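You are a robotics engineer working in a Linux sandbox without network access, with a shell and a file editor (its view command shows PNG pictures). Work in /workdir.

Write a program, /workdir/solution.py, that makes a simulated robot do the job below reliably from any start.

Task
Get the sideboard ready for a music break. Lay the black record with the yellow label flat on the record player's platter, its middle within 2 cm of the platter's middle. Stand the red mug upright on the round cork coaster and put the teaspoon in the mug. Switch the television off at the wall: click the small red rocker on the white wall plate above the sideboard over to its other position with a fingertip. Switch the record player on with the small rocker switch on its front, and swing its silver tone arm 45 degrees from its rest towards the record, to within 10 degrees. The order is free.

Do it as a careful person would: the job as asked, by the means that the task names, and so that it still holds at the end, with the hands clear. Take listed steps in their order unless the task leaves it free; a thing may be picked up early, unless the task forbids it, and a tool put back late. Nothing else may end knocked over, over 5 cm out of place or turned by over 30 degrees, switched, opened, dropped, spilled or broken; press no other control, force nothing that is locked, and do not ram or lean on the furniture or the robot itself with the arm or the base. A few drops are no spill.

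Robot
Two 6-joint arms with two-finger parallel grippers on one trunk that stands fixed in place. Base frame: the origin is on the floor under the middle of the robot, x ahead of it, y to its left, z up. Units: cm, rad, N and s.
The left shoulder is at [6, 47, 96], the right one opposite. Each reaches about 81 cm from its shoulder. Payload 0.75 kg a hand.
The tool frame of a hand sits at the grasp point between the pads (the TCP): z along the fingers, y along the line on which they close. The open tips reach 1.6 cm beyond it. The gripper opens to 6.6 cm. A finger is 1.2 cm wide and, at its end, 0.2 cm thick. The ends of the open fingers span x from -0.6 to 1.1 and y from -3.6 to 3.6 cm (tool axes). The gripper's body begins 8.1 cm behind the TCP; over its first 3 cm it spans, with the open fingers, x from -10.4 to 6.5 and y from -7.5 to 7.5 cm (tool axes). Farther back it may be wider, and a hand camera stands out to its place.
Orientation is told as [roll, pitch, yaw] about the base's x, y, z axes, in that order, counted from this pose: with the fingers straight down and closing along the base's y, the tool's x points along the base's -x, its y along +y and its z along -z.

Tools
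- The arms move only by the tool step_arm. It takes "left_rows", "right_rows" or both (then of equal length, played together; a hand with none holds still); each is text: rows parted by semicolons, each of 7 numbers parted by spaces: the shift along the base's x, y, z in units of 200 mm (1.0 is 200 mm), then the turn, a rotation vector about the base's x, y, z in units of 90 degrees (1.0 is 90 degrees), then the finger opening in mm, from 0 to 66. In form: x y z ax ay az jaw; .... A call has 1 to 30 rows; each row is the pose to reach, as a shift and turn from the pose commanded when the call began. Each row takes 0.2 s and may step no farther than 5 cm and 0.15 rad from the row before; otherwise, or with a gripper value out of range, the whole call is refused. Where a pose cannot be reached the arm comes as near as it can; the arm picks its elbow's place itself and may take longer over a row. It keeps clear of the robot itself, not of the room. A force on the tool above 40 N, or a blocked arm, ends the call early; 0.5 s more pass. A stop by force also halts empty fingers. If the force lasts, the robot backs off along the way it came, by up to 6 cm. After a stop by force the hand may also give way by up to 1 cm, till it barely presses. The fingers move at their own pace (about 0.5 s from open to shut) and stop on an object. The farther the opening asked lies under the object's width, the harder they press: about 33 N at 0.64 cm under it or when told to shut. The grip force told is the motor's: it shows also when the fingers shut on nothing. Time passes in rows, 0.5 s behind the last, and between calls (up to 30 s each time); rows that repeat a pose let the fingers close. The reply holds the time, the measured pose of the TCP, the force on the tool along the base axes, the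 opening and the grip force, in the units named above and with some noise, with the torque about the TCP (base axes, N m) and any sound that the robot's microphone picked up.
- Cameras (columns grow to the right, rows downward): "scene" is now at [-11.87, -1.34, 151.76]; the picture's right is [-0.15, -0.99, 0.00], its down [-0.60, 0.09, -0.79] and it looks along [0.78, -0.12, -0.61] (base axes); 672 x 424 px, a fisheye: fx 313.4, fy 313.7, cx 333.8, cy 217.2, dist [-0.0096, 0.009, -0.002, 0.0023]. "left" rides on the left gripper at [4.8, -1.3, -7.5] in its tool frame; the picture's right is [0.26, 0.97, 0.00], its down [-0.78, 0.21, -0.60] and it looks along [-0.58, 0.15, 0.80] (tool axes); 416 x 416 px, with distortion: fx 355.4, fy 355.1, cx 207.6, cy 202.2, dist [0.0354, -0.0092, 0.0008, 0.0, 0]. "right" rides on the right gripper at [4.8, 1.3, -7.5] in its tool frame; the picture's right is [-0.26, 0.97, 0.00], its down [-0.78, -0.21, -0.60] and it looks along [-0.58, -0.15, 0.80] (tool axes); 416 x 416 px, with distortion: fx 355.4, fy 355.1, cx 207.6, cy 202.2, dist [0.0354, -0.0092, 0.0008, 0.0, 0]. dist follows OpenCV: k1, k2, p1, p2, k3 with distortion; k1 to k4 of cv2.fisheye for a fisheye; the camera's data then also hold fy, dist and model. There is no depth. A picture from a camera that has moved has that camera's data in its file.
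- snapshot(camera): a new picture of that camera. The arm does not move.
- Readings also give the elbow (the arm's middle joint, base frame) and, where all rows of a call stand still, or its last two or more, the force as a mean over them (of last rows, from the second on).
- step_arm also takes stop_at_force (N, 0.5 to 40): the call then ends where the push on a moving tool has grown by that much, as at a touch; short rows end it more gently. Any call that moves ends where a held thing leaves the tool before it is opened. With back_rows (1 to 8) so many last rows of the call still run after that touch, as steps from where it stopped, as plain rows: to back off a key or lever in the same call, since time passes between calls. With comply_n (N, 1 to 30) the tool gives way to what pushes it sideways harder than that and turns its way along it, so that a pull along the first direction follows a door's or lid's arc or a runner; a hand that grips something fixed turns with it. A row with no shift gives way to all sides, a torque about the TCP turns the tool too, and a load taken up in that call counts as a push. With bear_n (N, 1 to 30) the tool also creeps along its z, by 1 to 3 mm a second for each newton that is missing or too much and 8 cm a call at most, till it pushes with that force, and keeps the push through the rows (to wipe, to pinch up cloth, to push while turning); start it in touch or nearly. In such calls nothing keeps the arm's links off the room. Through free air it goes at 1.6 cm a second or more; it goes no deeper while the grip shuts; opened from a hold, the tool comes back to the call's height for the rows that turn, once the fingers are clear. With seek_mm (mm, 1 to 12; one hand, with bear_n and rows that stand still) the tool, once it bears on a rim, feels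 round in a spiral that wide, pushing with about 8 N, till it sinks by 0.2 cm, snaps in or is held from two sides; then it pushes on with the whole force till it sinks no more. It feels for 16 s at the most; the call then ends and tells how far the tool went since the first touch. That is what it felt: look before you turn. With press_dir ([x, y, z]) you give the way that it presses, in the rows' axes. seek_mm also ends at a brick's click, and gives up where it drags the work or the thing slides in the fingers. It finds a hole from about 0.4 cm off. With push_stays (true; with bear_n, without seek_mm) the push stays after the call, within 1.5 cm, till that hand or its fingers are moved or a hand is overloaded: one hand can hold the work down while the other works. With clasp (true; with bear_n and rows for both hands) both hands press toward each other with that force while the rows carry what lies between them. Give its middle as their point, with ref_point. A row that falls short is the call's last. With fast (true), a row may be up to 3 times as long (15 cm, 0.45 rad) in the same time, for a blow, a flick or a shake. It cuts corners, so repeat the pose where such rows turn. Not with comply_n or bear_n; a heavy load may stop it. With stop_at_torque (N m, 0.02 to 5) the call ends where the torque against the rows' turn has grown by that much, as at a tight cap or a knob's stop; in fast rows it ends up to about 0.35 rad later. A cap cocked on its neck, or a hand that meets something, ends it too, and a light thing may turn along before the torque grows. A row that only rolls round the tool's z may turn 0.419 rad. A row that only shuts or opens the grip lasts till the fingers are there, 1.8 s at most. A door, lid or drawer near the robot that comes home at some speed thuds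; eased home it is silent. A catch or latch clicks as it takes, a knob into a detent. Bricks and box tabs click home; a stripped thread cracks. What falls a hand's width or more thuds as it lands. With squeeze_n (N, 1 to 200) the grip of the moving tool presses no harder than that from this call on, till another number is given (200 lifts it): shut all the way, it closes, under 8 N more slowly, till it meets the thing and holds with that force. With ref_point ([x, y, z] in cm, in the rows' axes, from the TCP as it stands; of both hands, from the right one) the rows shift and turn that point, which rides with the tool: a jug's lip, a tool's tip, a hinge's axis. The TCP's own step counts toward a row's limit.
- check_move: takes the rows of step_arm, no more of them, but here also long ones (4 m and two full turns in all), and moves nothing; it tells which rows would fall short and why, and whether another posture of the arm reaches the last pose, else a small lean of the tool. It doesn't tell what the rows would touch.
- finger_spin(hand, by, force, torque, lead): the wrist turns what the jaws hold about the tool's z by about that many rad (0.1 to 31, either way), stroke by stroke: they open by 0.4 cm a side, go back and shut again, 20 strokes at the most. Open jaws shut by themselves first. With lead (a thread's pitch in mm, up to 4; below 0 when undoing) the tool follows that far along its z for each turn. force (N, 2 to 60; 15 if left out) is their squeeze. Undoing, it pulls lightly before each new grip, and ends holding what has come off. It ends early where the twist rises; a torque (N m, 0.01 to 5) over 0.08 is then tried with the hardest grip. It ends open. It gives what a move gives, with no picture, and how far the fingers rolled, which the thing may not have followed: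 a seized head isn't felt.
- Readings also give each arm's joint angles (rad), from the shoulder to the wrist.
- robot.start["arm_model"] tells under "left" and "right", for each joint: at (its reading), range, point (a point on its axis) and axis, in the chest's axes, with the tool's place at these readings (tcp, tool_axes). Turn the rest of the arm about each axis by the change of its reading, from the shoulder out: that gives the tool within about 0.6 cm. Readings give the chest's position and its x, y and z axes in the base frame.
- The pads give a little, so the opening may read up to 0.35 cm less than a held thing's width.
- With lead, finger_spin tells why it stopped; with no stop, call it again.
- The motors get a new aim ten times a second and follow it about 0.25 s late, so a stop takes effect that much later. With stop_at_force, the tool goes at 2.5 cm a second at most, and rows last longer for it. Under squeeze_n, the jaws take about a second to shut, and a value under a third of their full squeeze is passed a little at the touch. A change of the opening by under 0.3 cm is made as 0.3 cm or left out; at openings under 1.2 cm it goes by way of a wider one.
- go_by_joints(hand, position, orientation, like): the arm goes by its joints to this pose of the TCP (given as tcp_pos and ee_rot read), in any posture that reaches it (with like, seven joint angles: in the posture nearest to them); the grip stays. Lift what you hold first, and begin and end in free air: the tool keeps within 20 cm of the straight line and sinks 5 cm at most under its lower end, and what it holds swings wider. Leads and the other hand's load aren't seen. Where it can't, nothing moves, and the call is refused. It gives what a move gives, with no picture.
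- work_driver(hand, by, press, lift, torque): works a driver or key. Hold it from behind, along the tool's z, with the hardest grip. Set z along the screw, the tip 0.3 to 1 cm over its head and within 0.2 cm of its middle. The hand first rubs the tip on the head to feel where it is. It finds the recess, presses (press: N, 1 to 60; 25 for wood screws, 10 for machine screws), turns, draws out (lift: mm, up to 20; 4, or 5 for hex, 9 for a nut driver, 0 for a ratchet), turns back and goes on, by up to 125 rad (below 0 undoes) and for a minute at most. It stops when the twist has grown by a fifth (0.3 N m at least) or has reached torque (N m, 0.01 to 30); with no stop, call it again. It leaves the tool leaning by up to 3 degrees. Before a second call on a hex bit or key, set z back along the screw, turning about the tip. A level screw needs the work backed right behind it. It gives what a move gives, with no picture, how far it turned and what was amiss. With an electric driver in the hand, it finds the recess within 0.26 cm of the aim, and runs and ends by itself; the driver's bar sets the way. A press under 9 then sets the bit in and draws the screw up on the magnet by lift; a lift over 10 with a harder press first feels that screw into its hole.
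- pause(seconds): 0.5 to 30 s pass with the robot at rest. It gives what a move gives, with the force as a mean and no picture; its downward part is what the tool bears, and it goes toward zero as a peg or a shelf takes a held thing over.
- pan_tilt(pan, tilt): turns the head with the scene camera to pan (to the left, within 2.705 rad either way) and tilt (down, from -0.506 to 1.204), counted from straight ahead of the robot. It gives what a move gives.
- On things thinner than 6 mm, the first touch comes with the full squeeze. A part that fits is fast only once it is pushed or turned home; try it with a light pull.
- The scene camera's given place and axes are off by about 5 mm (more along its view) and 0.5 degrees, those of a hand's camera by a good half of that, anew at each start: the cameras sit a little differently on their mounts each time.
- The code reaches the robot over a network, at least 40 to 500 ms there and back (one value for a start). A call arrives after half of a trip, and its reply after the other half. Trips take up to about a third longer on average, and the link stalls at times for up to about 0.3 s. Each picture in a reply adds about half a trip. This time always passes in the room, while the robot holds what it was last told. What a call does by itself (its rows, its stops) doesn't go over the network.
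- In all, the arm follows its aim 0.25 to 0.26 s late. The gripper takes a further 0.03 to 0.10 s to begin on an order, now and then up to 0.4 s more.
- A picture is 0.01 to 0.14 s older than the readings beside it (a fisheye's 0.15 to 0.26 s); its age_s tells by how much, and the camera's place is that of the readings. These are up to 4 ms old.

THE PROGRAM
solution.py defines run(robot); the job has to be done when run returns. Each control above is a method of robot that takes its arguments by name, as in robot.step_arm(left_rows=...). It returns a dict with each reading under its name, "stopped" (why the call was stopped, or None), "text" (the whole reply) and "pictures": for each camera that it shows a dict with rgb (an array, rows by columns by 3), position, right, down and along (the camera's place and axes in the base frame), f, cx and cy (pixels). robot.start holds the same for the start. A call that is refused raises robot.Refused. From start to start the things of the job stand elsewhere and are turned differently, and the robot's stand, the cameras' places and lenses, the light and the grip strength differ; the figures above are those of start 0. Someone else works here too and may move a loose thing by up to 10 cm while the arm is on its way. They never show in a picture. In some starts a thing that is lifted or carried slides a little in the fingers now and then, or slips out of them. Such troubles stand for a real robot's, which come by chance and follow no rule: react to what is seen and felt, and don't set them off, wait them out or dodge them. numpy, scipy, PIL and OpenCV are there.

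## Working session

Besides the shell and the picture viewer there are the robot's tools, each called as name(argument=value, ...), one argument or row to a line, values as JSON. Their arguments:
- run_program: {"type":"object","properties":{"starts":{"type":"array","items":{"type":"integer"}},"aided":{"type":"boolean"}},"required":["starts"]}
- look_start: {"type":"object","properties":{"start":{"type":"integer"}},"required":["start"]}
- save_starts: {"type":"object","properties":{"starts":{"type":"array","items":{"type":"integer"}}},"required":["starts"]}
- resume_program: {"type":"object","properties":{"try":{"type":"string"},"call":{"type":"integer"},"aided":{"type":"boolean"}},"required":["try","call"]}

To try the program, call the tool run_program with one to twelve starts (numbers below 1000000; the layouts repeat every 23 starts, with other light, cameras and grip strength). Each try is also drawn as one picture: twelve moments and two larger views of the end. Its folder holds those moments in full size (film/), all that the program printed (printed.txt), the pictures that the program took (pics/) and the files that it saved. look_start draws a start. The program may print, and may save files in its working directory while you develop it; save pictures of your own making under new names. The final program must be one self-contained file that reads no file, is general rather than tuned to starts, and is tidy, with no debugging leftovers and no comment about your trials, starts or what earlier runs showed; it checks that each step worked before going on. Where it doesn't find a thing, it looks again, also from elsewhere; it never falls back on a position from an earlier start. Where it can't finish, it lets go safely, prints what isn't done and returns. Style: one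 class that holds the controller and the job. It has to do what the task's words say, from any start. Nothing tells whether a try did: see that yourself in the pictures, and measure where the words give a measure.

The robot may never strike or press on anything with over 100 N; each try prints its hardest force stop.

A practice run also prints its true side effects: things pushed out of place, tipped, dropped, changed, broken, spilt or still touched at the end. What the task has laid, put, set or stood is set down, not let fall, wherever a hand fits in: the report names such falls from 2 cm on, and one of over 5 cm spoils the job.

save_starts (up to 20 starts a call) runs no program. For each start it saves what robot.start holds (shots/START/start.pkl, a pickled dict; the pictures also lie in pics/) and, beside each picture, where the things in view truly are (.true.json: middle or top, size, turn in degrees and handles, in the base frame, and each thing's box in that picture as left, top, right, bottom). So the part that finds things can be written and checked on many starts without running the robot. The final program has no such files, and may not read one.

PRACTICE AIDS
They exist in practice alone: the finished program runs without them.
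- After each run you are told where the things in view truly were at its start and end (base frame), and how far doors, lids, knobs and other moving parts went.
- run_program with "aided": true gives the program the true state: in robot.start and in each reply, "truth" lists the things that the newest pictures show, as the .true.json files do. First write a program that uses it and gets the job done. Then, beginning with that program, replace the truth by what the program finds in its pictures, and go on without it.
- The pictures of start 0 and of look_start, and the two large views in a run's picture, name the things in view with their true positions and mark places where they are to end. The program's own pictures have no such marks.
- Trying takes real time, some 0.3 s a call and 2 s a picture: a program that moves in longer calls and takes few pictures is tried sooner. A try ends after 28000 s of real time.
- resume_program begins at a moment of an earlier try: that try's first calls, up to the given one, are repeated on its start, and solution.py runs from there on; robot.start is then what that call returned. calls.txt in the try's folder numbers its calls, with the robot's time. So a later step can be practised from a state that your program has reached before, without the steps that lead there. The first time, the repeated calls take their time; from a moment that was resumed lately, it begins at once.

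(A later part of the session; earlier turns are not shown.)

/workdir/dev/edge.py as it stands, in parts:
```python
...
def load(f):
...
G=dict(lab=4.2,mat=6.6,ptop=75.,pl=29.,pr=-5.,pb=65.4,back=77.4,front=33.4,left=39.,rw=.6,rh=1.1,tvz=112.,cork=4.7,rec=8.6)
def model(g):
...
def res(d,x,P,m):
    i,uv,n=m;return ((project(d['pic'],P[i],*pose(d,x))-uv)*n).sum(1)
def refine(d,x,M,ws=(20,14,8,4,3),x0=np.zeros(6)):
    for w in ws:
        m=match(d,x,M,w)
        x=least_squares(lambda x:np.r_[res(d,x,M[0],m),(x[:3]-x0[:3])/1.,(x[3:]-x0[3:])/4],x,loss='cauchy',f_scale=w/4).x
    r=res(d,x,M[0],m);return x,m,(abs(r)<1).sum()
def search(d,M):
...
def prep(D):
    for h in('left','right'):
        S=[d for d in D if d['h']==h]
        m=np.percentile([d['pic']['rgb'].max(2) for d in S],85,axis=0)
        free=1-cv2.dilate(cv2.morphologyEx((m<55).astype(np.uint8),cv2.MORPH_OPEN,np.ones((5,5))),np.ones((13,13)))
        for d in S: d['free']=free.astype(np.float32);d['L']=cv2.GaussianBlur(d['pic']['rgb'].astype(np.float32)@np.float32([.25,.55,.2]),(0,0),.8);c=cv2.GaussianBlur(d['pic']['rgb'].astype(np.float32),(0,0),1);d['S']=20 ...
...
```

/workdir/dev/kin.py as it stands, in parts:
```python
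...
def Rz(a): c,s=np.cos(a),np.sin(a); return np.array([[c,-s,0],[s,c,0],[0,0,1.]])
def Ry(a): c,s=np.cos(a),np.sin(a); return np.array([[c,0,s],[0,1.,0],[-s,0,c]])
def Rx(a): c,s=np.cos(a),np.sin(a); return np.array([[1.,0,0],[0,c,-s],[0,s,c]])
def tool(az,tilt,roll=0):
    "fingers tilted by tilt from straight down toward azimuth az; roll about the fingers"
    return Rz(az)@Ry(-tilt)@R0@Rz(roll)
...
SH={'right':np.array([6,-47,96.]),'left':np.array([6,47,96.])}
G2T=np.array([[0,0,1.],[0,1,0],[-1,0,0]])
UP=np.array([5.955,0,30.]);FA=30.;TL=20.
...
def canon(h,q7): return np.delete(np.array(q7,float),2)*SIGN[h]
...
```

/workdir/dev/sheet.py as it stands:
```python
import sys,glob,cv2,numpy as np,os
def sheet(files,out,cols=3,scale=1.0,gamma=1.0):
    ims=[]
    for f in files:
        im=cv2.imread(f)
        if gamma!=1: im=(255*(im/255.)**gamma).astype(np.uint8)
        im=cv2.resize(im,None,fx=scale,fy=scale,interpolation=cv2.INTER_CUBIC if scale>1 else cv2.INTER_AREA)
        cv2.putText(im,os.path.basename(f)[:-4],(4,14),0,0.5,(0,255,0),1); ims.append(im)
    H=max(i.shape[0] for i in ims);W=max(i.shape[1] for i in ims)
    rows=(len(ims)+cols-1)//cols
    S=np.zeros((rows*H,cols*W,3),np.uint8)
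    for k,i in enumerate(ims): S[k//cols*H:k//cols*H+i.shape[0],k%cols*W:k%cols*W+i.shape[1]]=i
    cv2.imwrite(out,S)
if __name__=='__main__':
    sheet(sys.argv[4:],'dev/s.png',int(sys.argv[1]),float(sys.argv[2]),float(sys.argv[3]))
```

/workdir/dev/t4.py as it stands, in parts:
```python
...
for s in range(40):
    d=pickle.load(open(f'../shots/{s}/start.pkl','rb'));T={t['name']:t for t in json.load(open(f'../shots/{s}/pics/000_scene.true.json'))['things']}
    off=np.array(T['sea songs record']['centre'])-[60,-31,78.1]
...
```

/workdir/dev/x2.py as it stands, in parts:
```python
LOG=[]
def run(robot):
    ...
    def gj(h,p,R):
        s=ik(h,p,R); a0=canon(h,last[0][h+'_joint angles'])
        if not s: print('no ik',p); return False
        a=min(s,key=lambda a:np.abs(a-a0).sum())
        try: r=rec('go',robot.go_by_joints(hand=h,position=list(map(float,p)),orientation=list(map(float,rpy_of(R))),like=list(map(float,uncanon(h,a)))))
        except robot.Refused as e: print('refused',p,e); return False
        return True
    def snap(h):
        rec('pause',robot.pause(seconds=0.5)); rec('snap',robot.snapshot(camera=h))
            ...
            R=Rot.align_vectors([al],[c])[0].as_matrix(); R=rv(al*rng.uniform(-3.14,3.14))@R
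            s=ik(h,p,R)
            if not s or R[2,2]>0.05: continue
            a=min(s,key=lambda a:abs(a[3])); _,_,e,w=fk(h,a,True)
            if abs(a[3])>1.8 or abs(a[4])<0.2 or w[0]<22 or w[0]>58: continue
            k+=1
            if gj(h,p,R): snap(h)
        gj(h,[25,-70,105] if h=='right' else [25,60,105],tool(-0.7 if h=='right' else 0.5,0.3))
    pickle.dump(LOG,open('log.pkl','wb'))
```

```bash
cd /workdir/dev; cat > t6.py <<'E'
from edge import *
D,g=pickle.load(open('edge2.pkl','rb'))
def chain(h,a):
    A0=Rz(a[0]);A=A0@Ry(a[1]); e=SH[h]+A@UP
    B=A@Ry(a[2]-np.pi/2); w=e+B[:,0]*FA;C=B@Rx(a[3]);E=C@Ry(a[4]);G=E@Rx(a[5])
    ax=np.array([[0,0,1],A[:,1],A[:,1],B[:,0],C[:,1],E[:,0]]);pt=np.array([SH[h],SH[h],e,w,w,w])
    ms=[(1,.8,(SH[h]+e)/2),(2,.9,e+B[:,0]*17),(5,.9,w+G[:,0]*9+G[:,2]*1.5)]
    tau=np.zeros(6)
    for j0,m,c in ms:
        for j in range(j0+1): tau[j]+=ax[j]@np.cross(c-pt[j],[0,0,-9.8*m])/100
    return ax,pt,tau,w+G[:,0]*TL,G@G2T
prev={}
for d in D:
    ax,pt,tau,p,R=chain(d['h'],d['a']);d['J']=np.r_[np.cross(ax,p-pt).T/57.3,ax.T];d['tau']=tau
    k=(d['s'],d['h']);d['dir']=np.sign(d['a']-prev.get(k,d['a']));prev[k]=d['a']
    c=R.T@(d['pic']['position']-p)
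    d['Jm']=np.block([[R,np.cross(R.T,-R@c).T/57.3],[np.zeros((3,3)),R]])
def fit(S,feats,show=True):
    A=[];b=[];F=[]
    for d in S:
        cols=[d['J'],d['Jm']];pr=[2.]*6+[.3]*3+[.3]*3
        if 'sag' in feats: cols.append((d['J']*d['tau'])[:,1:]);pr+=[1,1,3,3,5]
        if 'sgn' in feats: cols.append((d['J']*np.tanh(d['tau']/.05))[:,1:]);pr+=[1]*5
        if 'dir' in feats: cols.append(d['J']*d['dir']);pr+=[.5]*6
        if 'base' in feats: cols.append(np.block([[np.eye(3),np.cross(np.eye(3),d['p']-SH[d['h']]).T/57.3],[np.zeros((3,3)),np.eye(3)]]));pr+=[.5]*6
        Wt=np.linalg.cholesky(np.linalg.inv(d['cov']+np.diag([.05]*3+[.05]*3)**2)).T
        F.append(np.hstack(cols));A.append(Wt@F[-1]);b.append(Wt@d['x'])
    A=np.vstack(A+[np.diag(1/np.array(pr))]);b=np.r_[np.concatenate(b),np.zeros(len(pr))]
    x=least_squares(lambda x:A@x-b,np.linalg.lstsq(A,b)[0],jac=lambda x:A,loss='soft_l1',f_scale=2).x
    r=np.array([d['x']-f@x for d,f in zip(S,F)])
    print('  ',feats,'rms',np.sqrt((r**2).mean(0)),'chi',np.sqrt(((A@x-b)**2).mean()).round(2))
    if show: print('      off',x[:6],'cam',x[6:12],'rest',x[12:])
    return r
for s in(0,23,46):
    for h in('right','left'):
        S=[d for d in D if d['s']==s and d['h']==h and d['n']>.8*len(d['m'][0])];print(s,h,len(S),'raw',np.sqrt((np.array([d['x'] for d in S])**2).mean(0)))
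        fit(S,[],False);fit(S,['sag']);fit(S,['sag','sgn']);fit(S,['sag','sgn','dir'],False);fit(S,['sag','sgn','base'],False)
E
python3 t6.py
```

```text
0 right 26 raw [0.91 0.7  0.51 1.9  1.68 2.43]
   [] rms [0.23 0.36 0.21 0.42 0.21 0.28] chi 2.45
   ['sag'] rms [0.23 0.32 0.21 0.37 0.2  0.32] chi 2.04
      off [ 0.7  -1.21  1.17 -0.74 -3.36  0.02] cam [ 0.27  0.09 -0.4   0.19  0.03 -0.  ] rest [0.04 0.07 0.76 0.04 0.69]
   ['sag', 'sgn'] rms [0.22 0.32 0.21 0.37 0.2  0.32] chi 1.99
      off [ 0.71 -0.99  0.84 -0.76 -3.36  0.03] cam [ 0.27  0.09 -0.4   0.18  0.03  0.  ] rest [ 0.04  0.1   0.88  0.23  1.59 -0.24  0.21 -0.05 -0.07 -0.08]
   ['sag', 'sgn', 'dir'] rms [0.21 0.31 0.21 0.36 0.2  0.32] chi 1.93
   ['sag', 'sgn', 'base'] rms [0.16 0.22 0.18 0.28 0.24 0.28] chi 1.24
0 left 13 raw [0.32 0.29 0.55 1.63 1.41 1.84]
   [] rms [0.14 0.19 0.16 0.29 0.25 0.19] chi 1.41
   ['sag'] rms [0.15 0.18 0.17 0.27 0.28 0.17] chi 1.29
      off [ 0.03 -0.48  1.08 -0.83 -0.88 -2.06] cam [ 0.13 -0.05 -0.57  0.61  0.08 -0.03] rest [ 0.05 -0.19  0.08 -0.11  0.5 ]
   ['sag', 'sgn'] rms [0.15 0.18 0.17 0.28 0.28 0.16] chi 1.25
      off [ 0.03 -0.37  0.83 -0.84 -0.88 -2.07] cam [ 0.13 -0.05 -0.58  0.6   0.07 -0.03] rest [ 0.05 -0.18  0.04 -0.1  -1.84 -0.09  0.2   0.   -0.01  0.19]
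   ['sag', 'sgn', 'dir'] rms [0.16 0.17 0.17 0.29 0.27 0.15] chi 1.18
   ['sag', 'sgn', 'base'] rms [0.12 0.15 0.15 0.23 0.23 0.15] chi 1.03
23 right 26 raw [0.8  0.74 0.49 1.96 1.75 2.41]
   [] rms [0.19 0.35 0.22 0.44 0.19 0.28] chi 2.39
   ['sag'] rms [0.2  0.31 0.21 0.38 0.19 0.3 ] chi 2.06
      off [ 0.73 -0.99  0.93 -0.63 -3.37 -0.08] cam [ 0.08  0.29 -0.2  -0.02 -0.07 -0.01] rest [0.02 0.09 0.7  0.11 0.66]
   ['sag', 'sgn'] rms [0.2  0.31 0.22 0.38 0.19 0.3 ] chi 2.02
      off [ 0.74 -0.8   0.71 -0.64 -3.38 -0.08] cam [ 0.09  0.29 -0.2  -0.03 -0.08 -0.01] rest [ 0.02  0.1   0.88  0.16  1.25 -0.2   0.17 -0.08 -0.02 -0.05]
   ['sag', 'sgn', 'dir'] rms [0.2  0.31 0.22 0.38 0.19 0.3 ] chi 1.97
   ['sag', 'sgn', 'base'] rms [0.15 0.22 0.17 0.29 0.2  0.27] chi 1.21
23 left 14 raw [0.21 0.45 0.31 1.46 1.55 1.78]
   [] rms [0.17 0.24 0.26 0.39 0.35 0.25] chi 1.63
   ['sag'] rms [0.16 0.22 0.25 0.38 0.36 0.24] chi 1.54
      off [ 0.17  0.24  0.91 -0.81 -0.85 -1.94] cam [ 0.4  -0.02 -0.08  0.12 -0.02 -0.04] rest [ 0.02 -0.26 -0.13 -0.1   1.05]
   ['sag', 'sgn'] rms [0.17 0.23 0.25 0.37 0.35 0.22] chi 1.49
      off [ 0.17  0.24  0.71 -0.82 -0.83 -1.96] cam [ 0.4  -0.03 -0.07  0.11 -0.03 -0.04] rest [ 0.01 -0.25 -0.07  0.17 -1.18  0.06  0.18 -0.03 -0.08  0.18]
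   ['sag', 'sgn', 'dir'] rms [0.16 0.22 0.24 0.37 0.33 0.2 ] chi 1.38
   ['sag', 'sgn', 'base'] rms [0.13 0.19 0.21 0.32 0.24 0.17] chi 1.16
46 right 26 raw [0.86 0.73 0.5  1.92 1.69 2.37]
   [] rms [0.2  0.32 0.19 0.44 0.23 0.24] chi 2.49
   ['sag'] rms [0.21 0.28 0.18 0.37 0.26 0.28] chi 2.07
      off [ 0.74 -1.1   1.08 -0.63 -3.37 -0.1 ] cam [ 0.2   0.27 -0.26 -0.2   0.05 -0.02] rest [0.03 0.08 0.77 0.05 0.72]
   ['sag', 'sgn'] rms [0.21 0.28 0.18 0.37 0.26 0.28] chi 2.03
      off [ 0.75 -0.89  0.84 -0.65 -3.38 -0.1 ] cam [ 0.2   0.27 -0.26 -0.21  0.05 -0.02] rest [ 0.03  0.09  0.95  0.12  2.5  -0.22  0.21 -0.08 -0.03 -0.16]
   ['sag', 'sgn', 'dir'] rms [0.21 0.27 0.18 0.36 0.26 0.28] chi 1.97
   ['sag', 'sgn', 'base'] rms [0.15 0.2  0.12 0.27 0.25 0.23] chi 1.14
46 left 13 raw [0.21 0.36 0.25 1.43 1.69 1.79]
   [] rms [0.16 0.19 0.19 0.29 0.35 0.2 ] chi 1.48
   ['sag'] rms [0.17 0.18 0.21 0.28 0.38 0.18] chi 1.38
      off [ 0.05 -0.24  1.14 -0.86 -0.86 -2.07] cam [ 0.21 -0.15 -0.05  0.07 -0.18 -0.03] rest [ 0.04 -0.23  0.05 -0.11  0.32]
   ['sag', 'sgn'] rms [0.17 0.19 0.2  0.28 0.37 0.17] chi 1.32
      off [ 0.06 -0.14  0.86 -0.88 -0.85 -2.09] cam [ 0.22 -0.16 -0.05  0.05 -0.19 -0.03] rest [ 0.04 -0.21  0.11  0.09 -3.36 -0.03  0.21 -0.03 -0.06  0.3 ]
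   ['sag', 'sgn', 'dir'] rms [0.18 0.17 0.2  0.29 0.36 0.15] chi 1.23
   ['sag', 'sgn', 'base'] rms [0.12 0.15 0.16 0.22 0.27 0.14] chi 0.98
```

```bash
cd /workdir/dev
python3 - <<'E'
s=open('x2.py').read()
s=s.replace("    pickle.dump(LOG","""    if robot.start['left_tcp_pos'][1]<0.2:
        gj('right',[40,-12,100],tool(1.2,1.57,1.57))
        for jaw in (66,0):
            robot.step_arm(right_rows='0 0 0 0 0 0 %d'%jaw)
            for p,R in (([38,-8,125],tool(-1.6,-0.1)),([28,8,103],tool(-0.9,1.0))):
                gj('left',p,R); snap('left')
    pickle.dump(LOG""")
open('x2.py','w').write(s)
E
cat kin.py x2.py > ../solution.py
```

```text
(no output)
```

run_program(
  starts=[3,4,5,8],
  aided=true,
)

```text
start 3: the program ran to its end; ended at 180 s after 138 calls; force stops 0; side effects: none; picture: runs/006_start3/film.png
truly, at the start (base frame, cm): sea songs record middle [60.0, -31.0, 78.1], turned 90.0 degrees; record player platter top [52.4, 16.0, 76.4], turned 90.0 degrees; red mug middle [39.5, -50.4, 73.5], turned -7.0 degrees; cork coaster middle [51.9, -11.9, 69.3], turned 4.0 degrees; teaspoon middle [44.8, -25.1, 69.3], turned -52.0 degrees; television fused spur switch middle [75.4, -29.3, 96.8], turned to 12.0 degrees (shut -12.0, open 12.0); record player switch middle [38.9, 0.0, 72.4], turned to -12.0 degrees (shut -12.0, open 12.0); tone arm middle [50.9, 0.0, 77.7], turned to 0.0 degrees (shut 0.0, open 55.0); platter middle [52.4, 16.0, 75.8], turned to 0.0 degrees (shut 0.0, open 360.0); record player middle [52.4, 12.0, 72.9], turned -90.0 degrees
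truly, at the end (base frame, cm): sea songs record middle [60.0, -31.0, 78.1], turned 90.0 degrees; record player platter top [52.4, 16.0, 76.4], turned 90.0 degrees; red mug middle [39.5, -50.4, 73.5], turned -7.0 degrees; cork coaster middle [51.9, -11.9, 69.3], turned 4.0 degrees; teaspoon middle [44.8, -25.1, 69.3], turned -52.0 degrees; television fused spur switch middle [75.4, -29.3, 96.8], turned to 12.0 degrees (shut -12.0, open 12.0); tone arm middle [50.9, 0.0, 77.7], turned to 0.0 degrees (shut 0.0, open 55.0); platter middle [52.4, 16.0, 75.8], turned to 0.0 degrees (shut 0.0, open 360.0); record player middle [52.4, 12.0, 72.9], turned -90.0 degrees; jar candle middle [60.0, -31.0, 73.5], turned 90.0 degrees; record player plug middle [77.1, -2.0, 85.0], turned -90.0 degrees
truly, parts that move: television fused spur switch turns from -12 (shut) to 12 (open) degrees: 12 at the start, 12 to 12 on the way, 12 at the end; record player switch turns from -12 (shut) to 12 (open) degrees: -12 at the start, -12 to -12 on the way, -12 at the end; tone arm turns from 0 (shut) to 55 (open) degrees: 0 at the start, 0 to 0 on the way, 0 at the end; platter turns from 0 (shut) to 360 (open) degrees: 0 at the start, 0 to 0 on the way, 0 at the end; tuning dial turns from 0 (shut) to 270 (open) degrees: 0 at the start, 0 to 0 on the way, 0 at the end; volume dial turns from 0 (shut) to 240 (open) degrees: 0 at the start, 0 to 0 on the way, 0 at the end
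refused [ 45.07732022 -27.47583704 104.27516657] it found no way there; nothing moved
no ik [38, -8, 125]
no ik [38, -8, 125]

start 4: the program ran to its end; ended at 167 s after 125 calls; force stops 0; side effects: none; picture: runs/006_start4/film.png
truly, at the start (base frame, cm): sea songs record middle [60.0, -31.0, 78.1], turned 90.0 degrees; record player platter top [52.4, 16.0, 76.4], turned 90.0 degrees; red mug middle [40.2, -45.8, 73.5], turned 53.0 degrees; cork coaster middle [51.6, -15.5, 69.3], turned -157.0 degrees; teaspoon middle [44.8, -27.3, 69.3], turned -113.0 degrees; television fused spur switch middle [75.4, -29.3, 96.8], turned to 12.0 degrees (shut -12.0, open 12.0); record player switch middle [38.9, 0.0, 72.4], turned to -12.0 degrees (shut -12.0, open 12.0); tone arm middle [50.9, 0.0, 77.7], turned to 0.0 degrees (shut 0.0, open 55.0); platter middle [52.4, 16.0, 75.8], turned to 0.0 degrees (shut 0.0, open 360.0); record player middle [52.4, 12.0, 72.9], turned -90.0 degrees
truly, at the end (base frame, cm): sea songs record middle [60.0, -31.0, 78.1], turned 90.0 degrees; record player platter top [52.4, 16.0, 76.4], turned 90.0 degrees; red mug middle [40.2, -45.8, 73.5], turned 53.0 degrees; cork coaster middle [51.6, -15.5, 69.3], turned -157.0 degrees; teaspoon middle [44.8, -27.3, 69.3], turned -113.0 degrees; tone arm middle [50.9, 0.0, 77.7], turned to 0.0 degrees (shut 0.0, open 55.0); tuning dial middle [47.4, -65.0, 73.5], turned to 0.0 degrees (shut 0.0, open 270.0); house blend capsule middle [40.0, -58.0, 70.3], turned 90.0 degrees; volume dial middle [47.4, -59.0, 73.5], turned to 0.0 degrees (shut 0.0, open 240.0); lounge radiator bleed screw middle [21.5, -92.8, 71.0], turned to 0.0 degrees (shut 0.0,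 open 120.0); radio middle [54.4, -56.0, 85.5], turned -90.0 degrees
truly, parts that move: television fused spur switch turns from -12 (shut) to 12 (open) degrees: 12 at the start, 12 to 12 on the way, 12 at the end; record player switch turns from -12 (shut) to 12 (open) degrees: -12 at the start, -12 to -12 on the way, -12 at the end; tone arm turns from 0 (shut) to 55 (open) degrees: 0 at the start, 0 to 0 on the way, 0 at the end; platter turns from 0 (shut) to 360 (open) degrees: 0 at the start, 0 to 0 on the way, 0 at the end; tuning dial turns from 0 (shut) to 270 (open) degrees: 0 at the start, 0 to 0 on the way, 0 at the end; volume dial turns from 0 (shut) to 240 (open) degrees: 0 at the start, 0 to 0 on the way, 0 at the end; lounge radiator bleed screw turns from 0 (shut) to 120 (open) degrees: 0 at the start, 0 to 0 on the way, 0 at the end
refused [ 45.07732022 -27.47583704 104.27516657] it found no way there; nothing moved

start 5: the program ran to its end; ended at 191 s after 127 calls; force stops 0; side effects: none; picture: runs/006_start5/film.png
truly, at the start (base frame, cm): sea songs record middle [60.0, -31.0, 78.1], turned 90.0 degrees; record player platter top [52.4, 16.0, 76.4], turned 90.0 degrees; red mug middle [41.5, -46.3, 73.5], turned -91.0 degrees; cork coaster middle [52.3, -14.7, 69.3], turned 147.0 degrees; teaspoon middle [40.9, -35.1, 69.3], turned -98.0 degrees; television fused spur switch middle [75.4, -29.3, 96.8], turned to 12.0 degrees (shut -12.0, open 12.0); record player switch middle [38.9, 0.0, 72.4], turned to -12.0 degrees (shut -12.0, open 12.0); tone arm middle [50.9, 0.0, 77.7], turned to 0.0 degrees (shut 0.0, open 55.0); platter middle [52.4, 16.0, 75.8], turned to 0.0 degrees (shut 0.0, open 360.0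); record player middle [52.4, 12.0, 72.9], turned -90.0 degrees
truly, at the end (base frame, cm): sea songs record middle [60.0, -31.0, 78.1], turned 90.0 degrees; record player platter top [52.4, 16.0, 76.4], turned 90.0 degrees; red mug middle [41.5, -46.3, 73.5], turned -91.0 degrees; cork coaster middle [52.3, -14.7, 69.3], turned 147.0 degrees; teaspoon middle [40.9, -35.1, 69.3], turned -98.0 degrees; record player switch middle [38.9, 0.0, 72.4], turned to -12.0 degrees (shut -12.0, open 12.0); tone arm middle [50.9, 0.0, 77.7], turned to 0.0 degrees (shut 0.0, open 55.0); tuning dial middle [47.4, -65.0, 73.5], turned to 0.0 degrees (shut 0.0, open 270.0); house blend capsule middle [40.0, -58.0, 70.3], turned 90.0 degrees; lounge radiator bleed screw middle [21.5, -92.8, 71.0], turned to 0.0 degrees (shut 0.0, open 120.0); volume dial middle [47.4, -59.0, 73.5], turned to 0.0 degrees (shut 0.0, open 240.0); radio middle [54.4, -56.0, 85.5], turned -90.0 degrees
truly, parts that move: television fused spur switch turns from -12 (shut) to 12 (open) degrees: 12 at the start, 12 to 12 on the way, 12 at the end; record player switch turns from -12 (shut) to 12 (open) degrees: -12 at the start, -12 to -12 on the way, -12 at the end; tone arm turns from 0 (shut) to 55 (open) degrees: 0 at the start, 0 to 0 on the way, 0 at the end; platter turns from 0 (shut) to 360 (open) degrees: 0 at the start, 0 to 0 on the way, 0 at the end; tuning dial turns from 0 (shut) to 270 (open) degrees: 0 at the start, 0 to 0 on the way, 0 at the end; volume dial turns from 0 (shut) to 240 (open) degrees: 0 at the start, 0 to 0 on the way, 0 at the end; lounge radiator bleed screw turns from 0 (shut) to 120 (open) degrees: 0 at the start, 0 to 0 on the way, 0 at the end

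start 8: the program ran to its end; ended at 196 s after 127 calls; force stops 0; side effects: none; picture: runs/006_start8/film.png
truly, at the start (base frame, cm): sea songs record middle [60.0, -31.0, 78.1], turned 90.0 degrees; record player platter top [52.4, 16.0, 76.4], turned 90.0 degrees; red mug middle [41.3, -42.5, 73.5], turned 1.0 degrees; cork coaster middle [52.4, -15.5, 69.3], turned 5.0 degrees; teaspoon middle [40.5, -30.7, 69.3], turned -91.0 degrees; television fused spur switch middle [75.4, -29.3, 96.8], turned to 12.0 degrees (shut -12.0, open 12.0); record player switch middle [38.9, 0.0, 72.4], turned to -12.0 degrees (shut -12.0, open 12.0); tone arm middle [50.9, 0.0, 77.7], turned to 0.0 degrees (shut 0.0, open 55.0); platter middle [52.4, 16.0, 75.8], turned to 0.0 degrees (shut 0.0, open 360.0); record player middle [52.4, 12.0, 72.9], turned -90.0 degrees
truly, at the end (base frame, cm): sea songs record middle [60.0, -31.0, 78.1], turned 90.0 degrees; record player platter top [52.4, 16.0, 76.4], turned 90.0 degrees; red mug middle [41.3, -42.5, 73.5], turned 1.0 degrees; cork coaster middle [52.4, -15.5, 69.3], turned 5.0 degrees; teaspoon middle [40.5, -30.7, 69.3], turned -91.0 degrees; record player switch middle [38.9, 0.0, 72.4], turned to -12.0 degrees (shut -12.0, open 12.0); tone arm middle [50.9, 0.0, 77.7], turned to 0.0 degrees (shut 0.0, open 55.0); tuning dial middle [47.4, -65.0, 73.5], turned to 0.0 degrees (shut 0.0, open 270.0); house blend capsule middle [40.0, -58.0, 70.3], turned 90.0 degrees; volume dial middle [47.4, -59.0, 73.5], turned to 0.0 degrees (shut 0.0, open 240.0); lounge radiator bleed screw middle [21.5, -92.8, 71.0], turned to 0.0 degrees (shut 0.0, open 120.0); radio middle [54.4, -56.0, 85.5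], turned -90.0 degrees
truly, parts that move: television fused spur switch turns from -12 (shut) to 12 (open) degrees: 12 at the start, 12 to 12 on the way, 12 at the end; record player switch turns from -12 (shut) to 12 (open) degrees: -12 at the start, -12 to -12 on the way, -12 at the end; tone arm turns from 0 (shut) to 55 (open) degrees: 0 at the start, 0 to 0 on the way, 0 at the end; platter turns from 0 (shut) to 360 (open) degrees: 0 at the start, 0 to 0 on the way, 0 at the end; tuning dial turns from 0 (shut) to 270 (open) degrees: 0 at the start, 0 to 0 on the way, 0 at the end; volume dial turns from 0 (shut) to 240 (open) degrees: 0 at the start, 0 to 0 on the way, 0 at the end; lounge radiator bleed screw turns from 0 (shut) to 120 (open) degrees: 0 at the start, 0 to 0 on the way, 0 at the end
```

```bash
cd /workdir; ls runs; ls runs/006_start3/pics/*.png | tail -4
```

```text
003_start0
004_start0
005_start0
005_start23
005_start46
006_start3
006_start4
006_start5
006_start8
runs/006_start3/pics/153_left.png
runs/006_start3/pics/156_left.png
runs/006_start3/pics/159_left.png
runs/006_start3/pics/163_left.png
```

```bash
cd /workdir/dev; cat > t7.py <<'E'
from edge import *
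import edge
D0,g=pickle.load(open('edge2.pkl','rb'))
ALL=[]
for s,c in ((3,(51.9,-11.9)),(4,(51.6,-15.5)),(5,(52.3,-14.7)),(8,(52.4,-15.5))):
    D=load(f'../runs/006_start{s}/log.pkl');D=D[:-2] if s==3 else D;prep(D);M=model(g);M[0][M[3]=='cork']+=[c[0]-65.4,c[1]+14,0]
    for d in D:
        d['x'],m,d['n']=max([refine(d,x,M) for x in search(d,M)],key=lambda o:o[2]);d['s']=s;d['m']=m;x=d['x']
        r=res(d,x,M[0],m);Jx=np.array([(res(d,x+e*.01,M[0],m)-r)/.01 for e in np.eye(6)]).T
        wt=1/(1+r**2);d['cov']=np.linalg.inv(Jx.T@(wt[:,None]*Jx)+np.diag([1,1,1,.06,.06,.06]))
    ALL+=D
for d in D0+ALL:
    for k in('L','S','free'): d.pop(k)
pickle.dump((D0+ALL,g),open('edge3.pkl','wb'))
E
python3 t7.py; sed -i "s/edge2.pkl/edge3.pkl/; s/for s in(0,23,46)/for s in(3,4,5,8)/; s/^        fit(S,\[\],False).*/        fit(S,['sag','base'])/" t6.py; python3 t6.py; python3 sheet.py 2 1.3 0.5 ../runs/006_start3/pics/159_left.png ../runs/006_start3/pics/163_left.png
```

```text
3 right 25 raw [0.47 0.64 0.41 1.06 1.53 1.11]
   ['sag', 'base'] rms [0.11 0.17 0.17 0.24 0.22 0.29] chi 1.23
      off [0.02 0.41 0.07 0.64 0.67 1.18] cam [ 0.42 -0.03 -0.    0.08 -0.04  0.03] rest [-0.03  0.01  0.03 -0.03  0.99  0.68 -0.47  0.42  0.44  0.4   0.01]
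3 left 15 raw [0.85 0.36 0.3  1.4  1.05 1.33]
   ['sag', 'base'] rms [0.16 0.18 0.18 0.31 0.25 0.15] chi 1.19
      off [-0.14  0.72 -0.03  0.71  1.31 -1.32] cam [ 0.23  0.16  0.33  0.22 -0.31 -0.05] rest [ 0.01  0.04  0.3  -0.05  0.18  0.78 -0.18  0.7  -0.23 -0.12 -0.02]
4 right 24 raw [0.44 0.73 1.35 3.38 2.19 4.67]
   ['sag', 'base'] rms [0.19 0.22 1.11 0.36 0.73 0.35] chi 5.49
      off [ 1.22  0.51 -0.63 -3.25  0.67 -3.6 ] cam [ 0.08 -0.01  0.44 -0.13  0.03 -0.06] rest [-0.02 -0.    0.16 -0.04  0.7   0.22 -0.15  0.21  0.19  0.43  0.07]
4 left 14 raw [1.12 0.48 0.67 4.29 1.37 1.52]
   ['sag', 'base'] rms [0.13 0.15 0.15 0.31 0.26 0.17] chi 1.29
      off [-0.64  0.68 -0.13  2.6   3.06  0.18] cam [-0.09 -0.23  0.36 -0.1  -0.13  0.02] rest [ 0.02  0.    0.16 -0.12 -0.43  1.11 -0.14  0.68  0.1   0.11 -0.03]
5 right 26 raw [0.7  0.48 0.58 1.3  1.03 1.37]
   ['sag', 'base'] rms [0.13 0.22 0.24 0.36 0.23 0.3 ] chi 1.37
      off [ 0.53  1.08 -0.44 -0.82 -1.9   0.62] cam [ 0.26  0.14 -0.21 -0.14 -0.3   0.01] rest [-0.04  0.    0.1   0.01  0.42 -0.52 -0.49  0.48  0.34  0.12  0.04]
5 left 12 raw [0.76 0.72 0.69 0.95 1.58 2.89]
   ['sag', 'base'] rms [0.23 0.16 0.26 0.34 0.34 0.2 ] chi 1.41
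      off [-0.49  0.22  1.05  0.99 -2.27  1.6 ] cam [ 0.48 -0.2  -0.25 -0.42 -0.16  0.04] rest [ 0.03 -0.15  0.31 -0.09  0.64 -0.32 -0.07  0.53 -0.21 -0.03 -0.04]
8 right 25 raw [0.42 0.48 0.4  2.77 2.71 3.91]
   ['sag', 'base'] rms [0.12 0.22 0.23 0.34 0.24 0.31] chi 1.34
      off [ 0.3   0.52  0.08 -0.36 -1.69 -5.01] cam [-0.22  0.01  0.6  -0.19  0.31 -0.07] rest [-0.03  0.01  0.24  0.07  0.93 -0.17 -0.45  0.48  0.48  0.29  0.03]
8 left 13 raw [0.84 0.57 0.69 4.51 6.17 7.46]
   ['sag', 'base'] rms [0.16 0.18 0.2  0.38 0.28 0.23] chi 1.36
      off [ 0.91  0.43  1.17 -3.89  0.89 -7.31] cam [-0.27  0.01  0.1  -0.07 -0.2  -0.08] rest [ 0.04 -0.32  0.27  0.01  0.32  0.39  0.24  0.47 -0.55 -0.16  0.05]
```

View /workdir/dev/s.png

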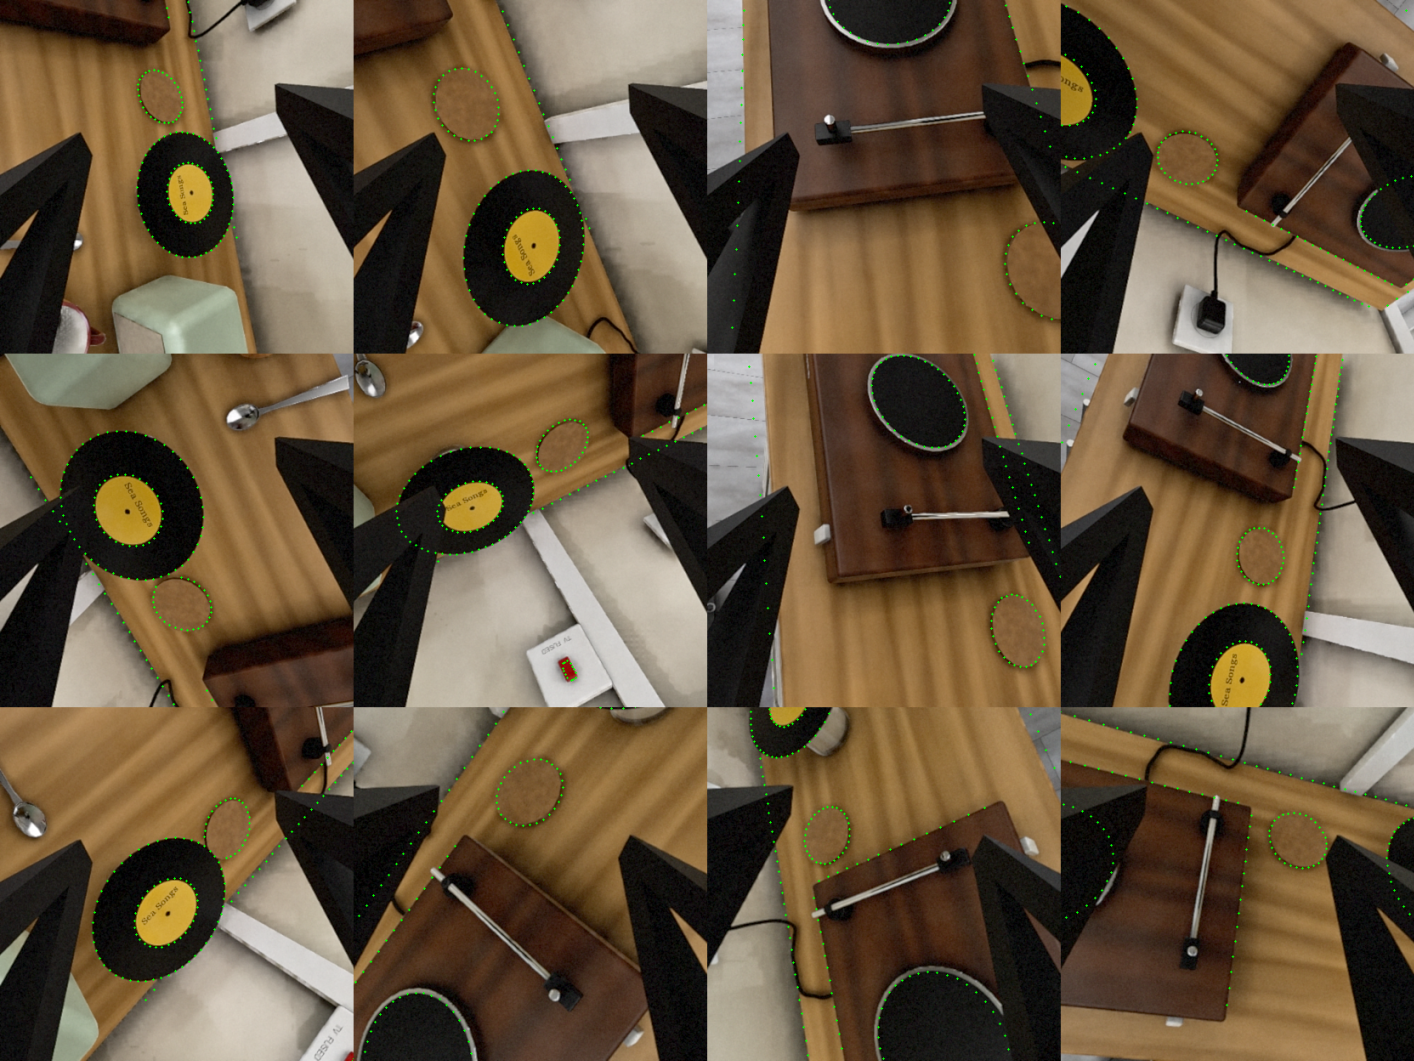

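```bash
cd /workdir/dev; sed -i "s#'dev/s.png'#'/workdir/dev/s.png'#" sheet.py; python3 sheet.py 2 1.3 0.5 ../runs/006_start3/pics/159_left.png ../runs/006_start3/pics/163_left.png
cat > t8.py <<'E'
from edge import *
D,g=pickle.load(open('edge3.pkl','rb'))
D=[d for d in D if d['n']>.8*len(d['m'][0]) and d['n']>50 and np.linalg.norm(d['x'][:3])<3.5]
def tw(axes,c,p): return np.r_[np.cross(axes,p-c).T/57.3,np.array(axes).T]
def tr(axes): return np.r_[np.array(axes).T,np.zeros((3,len(axes)))]
for d in D:
    h,a=d['h'],d['a']
    A0=Rz(a[0]);A=A0@Ry(a[1]); e=SH[h]+A@UP
    B=A@Ry(a[2]-np.pi/2); w=e+B[:,0]*FA;C=B@Rx(a[3]);E=C@Ry(a[4]);G=E@Rx(a[5]);p=w+G[:,0]*TL;R=G@G2T
    ax=np.array([[0,0,1],A[:,1],A[:,1],B[:,0],C[:,1],E[:,0]]);pt=np.array([SH[h],SH[h],e,w,w,w])
    ms=[(1,.8,(SH[h]+e)/2),(2,.9,e+B[:,0]*17),(5,.9,w+G[:,0]*9+G[:,2]*1.5)]
    tau=np.zeros(6)
    for j0,m,c in ms:
        for j in range(j0+1): tau[j]+=ax[j]@np.cross(c-pt[j],[0,0,-9.8*m])/100
    J=tw(ax,pt,p);c=R.T@(d['pic']['position']-p)
    F={'off':(J,[.7,.7,.7,2.5,2.5,3.5]),'cam':(np.block([[R,np.cross(R.T,-R@c).T/57.3],[np.zeros((3,3)),R]]),[.3]*6),
       'sag':((J*tau)[:,1:],[1,1,3,3,5]),'sgn':((J*np.tanh(tau/.05))[:,1:],[.5]*5),'base':(np.c_[tr(np.eye(3)),tw(np.eye(3),SH[h],p)],[.5]*6),
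       'len':(tr([A0[:,0],A[:,0],A[:,2],B[:,0],G[:,0],A[:,1]]),[.5]*6),'gain':(J*(a-[0,0,1.5,0,0,0]),[.5]*6),
       'skew':(tw([A0[:,0],A[:,0],A[:,2],B[:,1],B[:,2],C[:,2],E[:,2],G[:,1],G[:,2]],np.array([SH[h],e,e,w,w,w,w,w,w]),p),[.3]*9),
       'sin':(np.c_[J*np.sin(a),J*np.cos(a)],[.3]*12),'world':(np.c_[tr(np.eye(3)),tw(np.eye(3),[50,-10,75],p)],[.5]*6)}
    d['F']=F
def fit(per,arm,shared,show=()):
    idx={};pr=[];rows=[]
    for d in D:
        ent=[]
        for names,key in((per,(d['s'],d['h'])),(arm,d['h']),(shared,'')):
            for n in names:
                if (n,key) not in idx: idx[n,key]=len(pr);pr+=d['F'][n][1]
                ent.append((idx[n,key],d['F'][n][0]))
        rows.append(ent)
    F=np.zeros((len(D),6,len(pr)))
    for k,ent in enumerate(rows):
        for i,m in ent:F[k,:,i:i+m.shape[1]]=m
    W=np.array([np.linalg.cholesky(np.linalg.inv(d['cov']+np.diag([.03]*3+[.03]*3)**2)).T for d in D]);X=np.array([d['x'] for d in D]);wt=np.ones(len(D))
    for it in range(5):
        A=np.vstack([((W@F)*wt[:,None,None]).reshape(-1,len(pr)),np.diag(1/np.array(pr))]);b=np.r_[((W@X[...,None])[...,0]*wt[:,None]).ravel(),np.zeros(len(pr))]
        x=np.linalg.lstsq(A,b)[0];r=X-F@x;c=((W@r[...,None])**2).mean((1,2));wt=1/np.sqrt(1+c/6)
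    print(per,arm,shared,'mad',1.48*np.median(abs(r),0),'chi',np.sqrt(np.median(c)).round(2))
    for (n,key),i in idx.items():
        if n in show: print('    ',n,key,x[i:i+len(D[0]['F'][n][1])])
b=['off','cam']
fit(b,[],[])
for n in('sag','sgn','base','len','gain','skew','sin','world'): fit(b,[],['sag',n] if n!='sag' else [n],[n])
for n in('base','len','gain','skew','sin'): fit(b,[n],['sag'])
for n in('base','len','gain','skew','sin'): fit(b+[n],[],['sag'])
E
python3 t8.py
```

```text
['off', 'cam'] [] [] mad [0.26 0.28 0.24 0.42 0.38 0.24] chi 2.69
['off', 'cam'] [] ['sag'] mad [0.28 0.26 0.24 0.39 0.36 0.22] chi 2.63
     sag  [ 0.01  0.03  0.34 -0.02  0.67]
['off', 'cam'] [] ['sag', 'sgn'] mad [0.29 0.25 0.23 0.38 0.36 0.23] chi 2.6
     sgn  [-0.21  0.21 -0.06  0.01 -0.07]
['off', 'cam'] [] ['sag', 'base'] mad [0.2  0.22 0.19 0.36 0.38 0.21] chi 1.98
     base  [-0.19 -0.31  0.44  0.23  0.58  0.45]
['off', 'cam'] [] ['sag', 'len'] mad [0.26 0.26 0.2  0.39 0.34 0.24] chi 2.51
     len  [ 0.57 -0.63 -0.04 -0.17 -0.03 -0.07]
['off', 'cam'] [] ['sag', 'gain'] mad [0.25 0.25 0.24 0.39 0.36 0.22] chi 2.47
     gain  [ 0.15 -0.38 -0.06 -0.02  0.13  0.02]
['off', 'cam'] [] ['sag', 'skew'] mad [0.26 0.22 0.22 0.37 0.34 0.26] chi 2.34
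     skew  [ 0.08 -0.03  0.2   0.52 -0.03 -0.03  0.01  0.04  0.06]
['off', 'cam'] [] ['sag', 'sin'] mad [0.24 0.25 0.23 0.39 0.36 0.23] chi 2.49
     sin  [ 0.08 -1.01  0.06  0.    0.12  0.04 -0.21 -0.27  0.25  0.05  0.03  0.01]
['off', 'cam'] [] ['sag', 'world'] mad [0.21 0.21 0.19 0.35 0.34 0.22] chi 1.94
     world  [-0.39 -0.28  0.06  0.21  0.56 -0.14]
['off', 'cam'] ['base'] ['sag'] mad [0.19 0.23 0.18 0.35 0.35 0.22] chi 1.91
['off', 'cam'] ['len'] ['sag'] mad [0.25 0.21 0.21 0.36 0.34 0.2 ] chi 2.39
['off', 'cam'] ['gain'] ['sag'] mad [0.25 0.23 0.23 0.37 0.37 0.2 ] chi 2.4
['off', 'cam'] ['skew'] ['sag'] mad [0.24 0.21 0.21 0.36 0.31 0.25] chi 2.28
['off', 'cam'] ['sin'] ['sag'] mad [0.24 0.23 0.23 0.36 0.36 0.22] chi 2.37
['off', 'cam', 'base'] [] ['sag'] mad [0.12 0.2  0.16 0.29 0.24 0.22] chi 1.49
['off', 'cam', 'len'] [] ['sag'] mad [0.22 0.22 0.21 0.34 0.31 0.21] chi 2.11
['off', 'cam', 'gain'] [] ['sag'] mad [0.22 0.23 0.23 0.37 0.34 0.19] chi 2.11
['off', 'cam', 'skew'] [] ['sag'] mad [0.22 0.21 0.2  0.33 0.25 0.25] chi 2.0
['off', 'cam', 'sin'] [] ['sag'] mad [0.22 0.23 0.22 0.37 0.35 0.21] chi 2.11
```

View /workdir/dev/s.png

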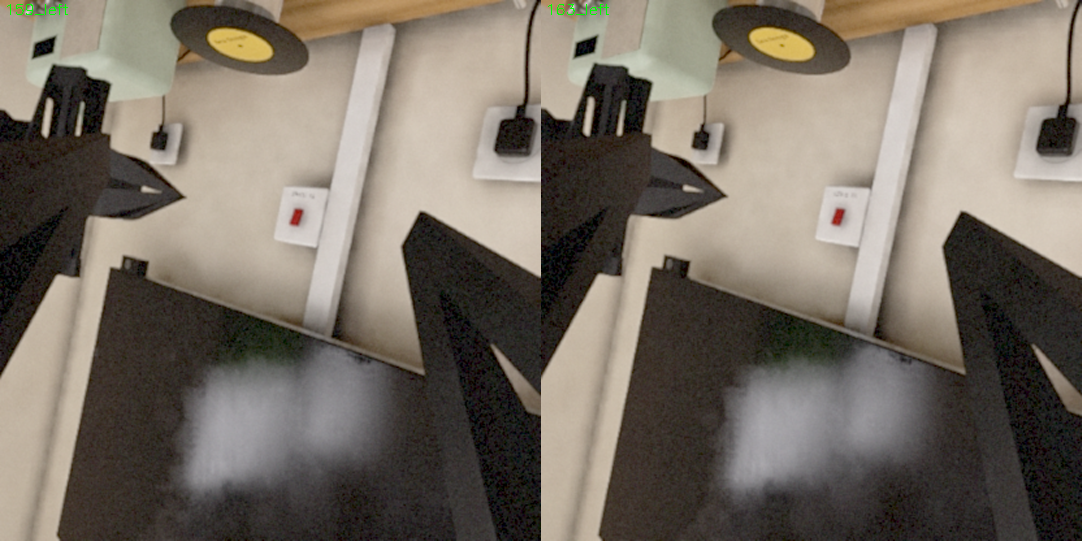

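```bash
cd /workdir/dev; cat > t9.py <<'E'
from kin import *
np.set_printoptions(precision=2,suppress=True,linewidth=200)
import re
src=open('x2.py').read()
class Fake:
    class Refused(Exception):pass
    def __init__(s,L): s.L=[l for l in L[1:]];s.start=L[0][1];s.i=0;s.cmd=[]
    def nx(s): r=s.L[s.i][1];s.i+=1;return r
    def pan_tilt(s,**k):pass
    def go_by_joints(s,hand,position,orientation,like): r=s.nx();s.cmd.append((hand,canon(hand,like),r,s.L[s.i][1] if s.i<len(s.L) else r));return r
    def pause(s,**k):return s.nx()
    def snapshot(s,**k):return s.nx()
for st,f in ((0,'005_start0'),(46,'005_start46'),(5,'006_start5'),(8,'006_start8')):
    F=Fake(pickle.load(open(f'../runs/{f}/log.pkl','rb')));ns=dict(globals());exec(src.replace("pickle.dump(LOG,open('log.pkl','wb'))","pass"),ns);ns['run'](F)
    for h in('right','left'):
        C=[c for c in F.cmd if c[0]==h];E=[];E2=[];S=[]
        for a,b in zip(C,C[1:]):
            S.append(b[1]-a[1]);E.append(canon(h,b[2][h+'_joint angles'])-b[1]);E2.append(canon(h,b[3][h+'_joint angles'])-b[1])
        S,E,E2=np.array(S),np.degrees(E),np.degrees(E2)
        o=[np.linalg.lstsq(np.c_[np.tanh(S[:,j]/.01),np.ones(len(S))],np.c_[E[:,j],E2[:,j]]) for j in range(6)]
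        print(st,h,'lag',np.array([x[0][0,0] for x in o]),'later',np.array([x[0][0,1] for x in o]),'bias',np.array([x[0][1,0] for x in o]),'rms',np.sqrt(np.array([x[1][0] for x in o])/len(S)))
# finger silhouettes
for h in('left','right'):
    ims=[];pics=[]
    for s in range(40):
        d=pickle.load(open(f'../shots/{s}/start.pkl','rb'));p=d['pictures'][h];pics.append([p['f'],p['cx'],p['cy'],p['dist'][0]])
    print(h,np.mean(pics,0),np.std(pics,0))
print([ (round(pickle.load(open(f'../shots/{s}/start.pkl','rb'))['pictures']['scene']['f'])) for s in range(12)])
E
python3 t9.py; python3 - <<'E'
import cv2,numpy as np
ims=[cv2.imread(f'/workdir/runs/005_start0/pics/{f}') for f in sorted(__import__('os').listdir('/workdir/runs/005_start0/pics')) if f.endswith('right.png')]
m=np.percentile(ims,60,axis=0);m=(255*(m/255)**.45).astype(np.uint8)
a=cv2.resize(m[70:300],None,fx=3,fy=3,interpolation=cv2.INTER_CUBIC)
cv2.imwrite('/workdir/dev/s.png',a)
E
```

```text
0 right lag [-0.2  -0.89 -0.45 -0.26 -0.27 -0.07] later [-0.16 -0.83 -0.35 -0.25 -0.19 -0.01] bias [ 0.03  1.19  0.35  0.04  0.04 -0.06] rms [0.07 0.27 0.24 0.37 0.19 0.35]
0 left lag [-0.13 -0.74 -0.46 -0.31 -0.22 -0.26] later [-0.1  -0.67 -0.29 -0.17 -0.14 -0.18] bias [ 0.03  1.26  0.31 -0.1   0.08  0.06] rms [0.06 0.4  0.23 0.39 0.21 0.36]
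46 right lag [-0.18 -0.94 -0.53 -0.2  -0.34 -0.27] later [-0.13 -0.87 -0.4  -0.09 -0.24 -0.13] bias [-0.01  1.16  0.39 -0.01  0.07  0.04] rms [0.08 0.28 0.24 0.48 0.18 0.31]
46 left lag [-0.13 -0.81 -0.57 -0.16 -0.19 -0.34] later [-0.13 -0.77 -0.47 -0.09 -0.15 -0.28] bias [ 0.    1.24  0.38  0.07 -0.   -0.13] rms [0.03 0.39 0.17 0.38 0.15 0.24]
5 right lag [-0.17 -0.97 -0.46 -0.08 -0.31 -0.2 ] later [-0.12 -0.9  -0.35 -0.06 -0.22 -0.11] bias [ 0.    1.2   0.41 -0.2  -0.    0.23] rms [0.1  0.31 0.18 0.58 0.2  0.56]
5 left lag [-0.17 -0.76 -0.4  -0.2  -0.29 -0.33] later [-0.13 -0.69 -0.3  -0.08 -0.22 -0.26] bias [ 0.02  1.28  0.33  0.08  0.08 -0.12] rms [0.06 0.42 0.22 0.43 0.16 0.37]
8 right lag [-0.17 -0.87 -0.55 -0.17 -0.38 -0.26] later [-0.13 -0.8  -0.4  -0.17 -0.26 -0.07] bias [-0.03  1.11  0.42  0.04 -0.02  0.02] rms [0.07 0.31 0.17 0.5  0.21 0.39]
8 left lag [-0.16 -0.75 -0.4  -0.11 -0.24 -0.4 ] later [-0.15 -0.69 -0.28 -0.01 -0.13 -0.3 ] bias [-0.    1.29  0.28 -0.02  0.1  -0.04] rms [0.1  0.34 0.16 0.35 0.22 0.33]
left [355.4  207.6  202.2    0.04] [0. 0. 0. 0.]
right [355.4  207.6  202.2    0.04] [0. 0. 0. 0.]
[313, 313, 313, 313, 313, 313, 313, 313, 313, 313, 313, 313]
```

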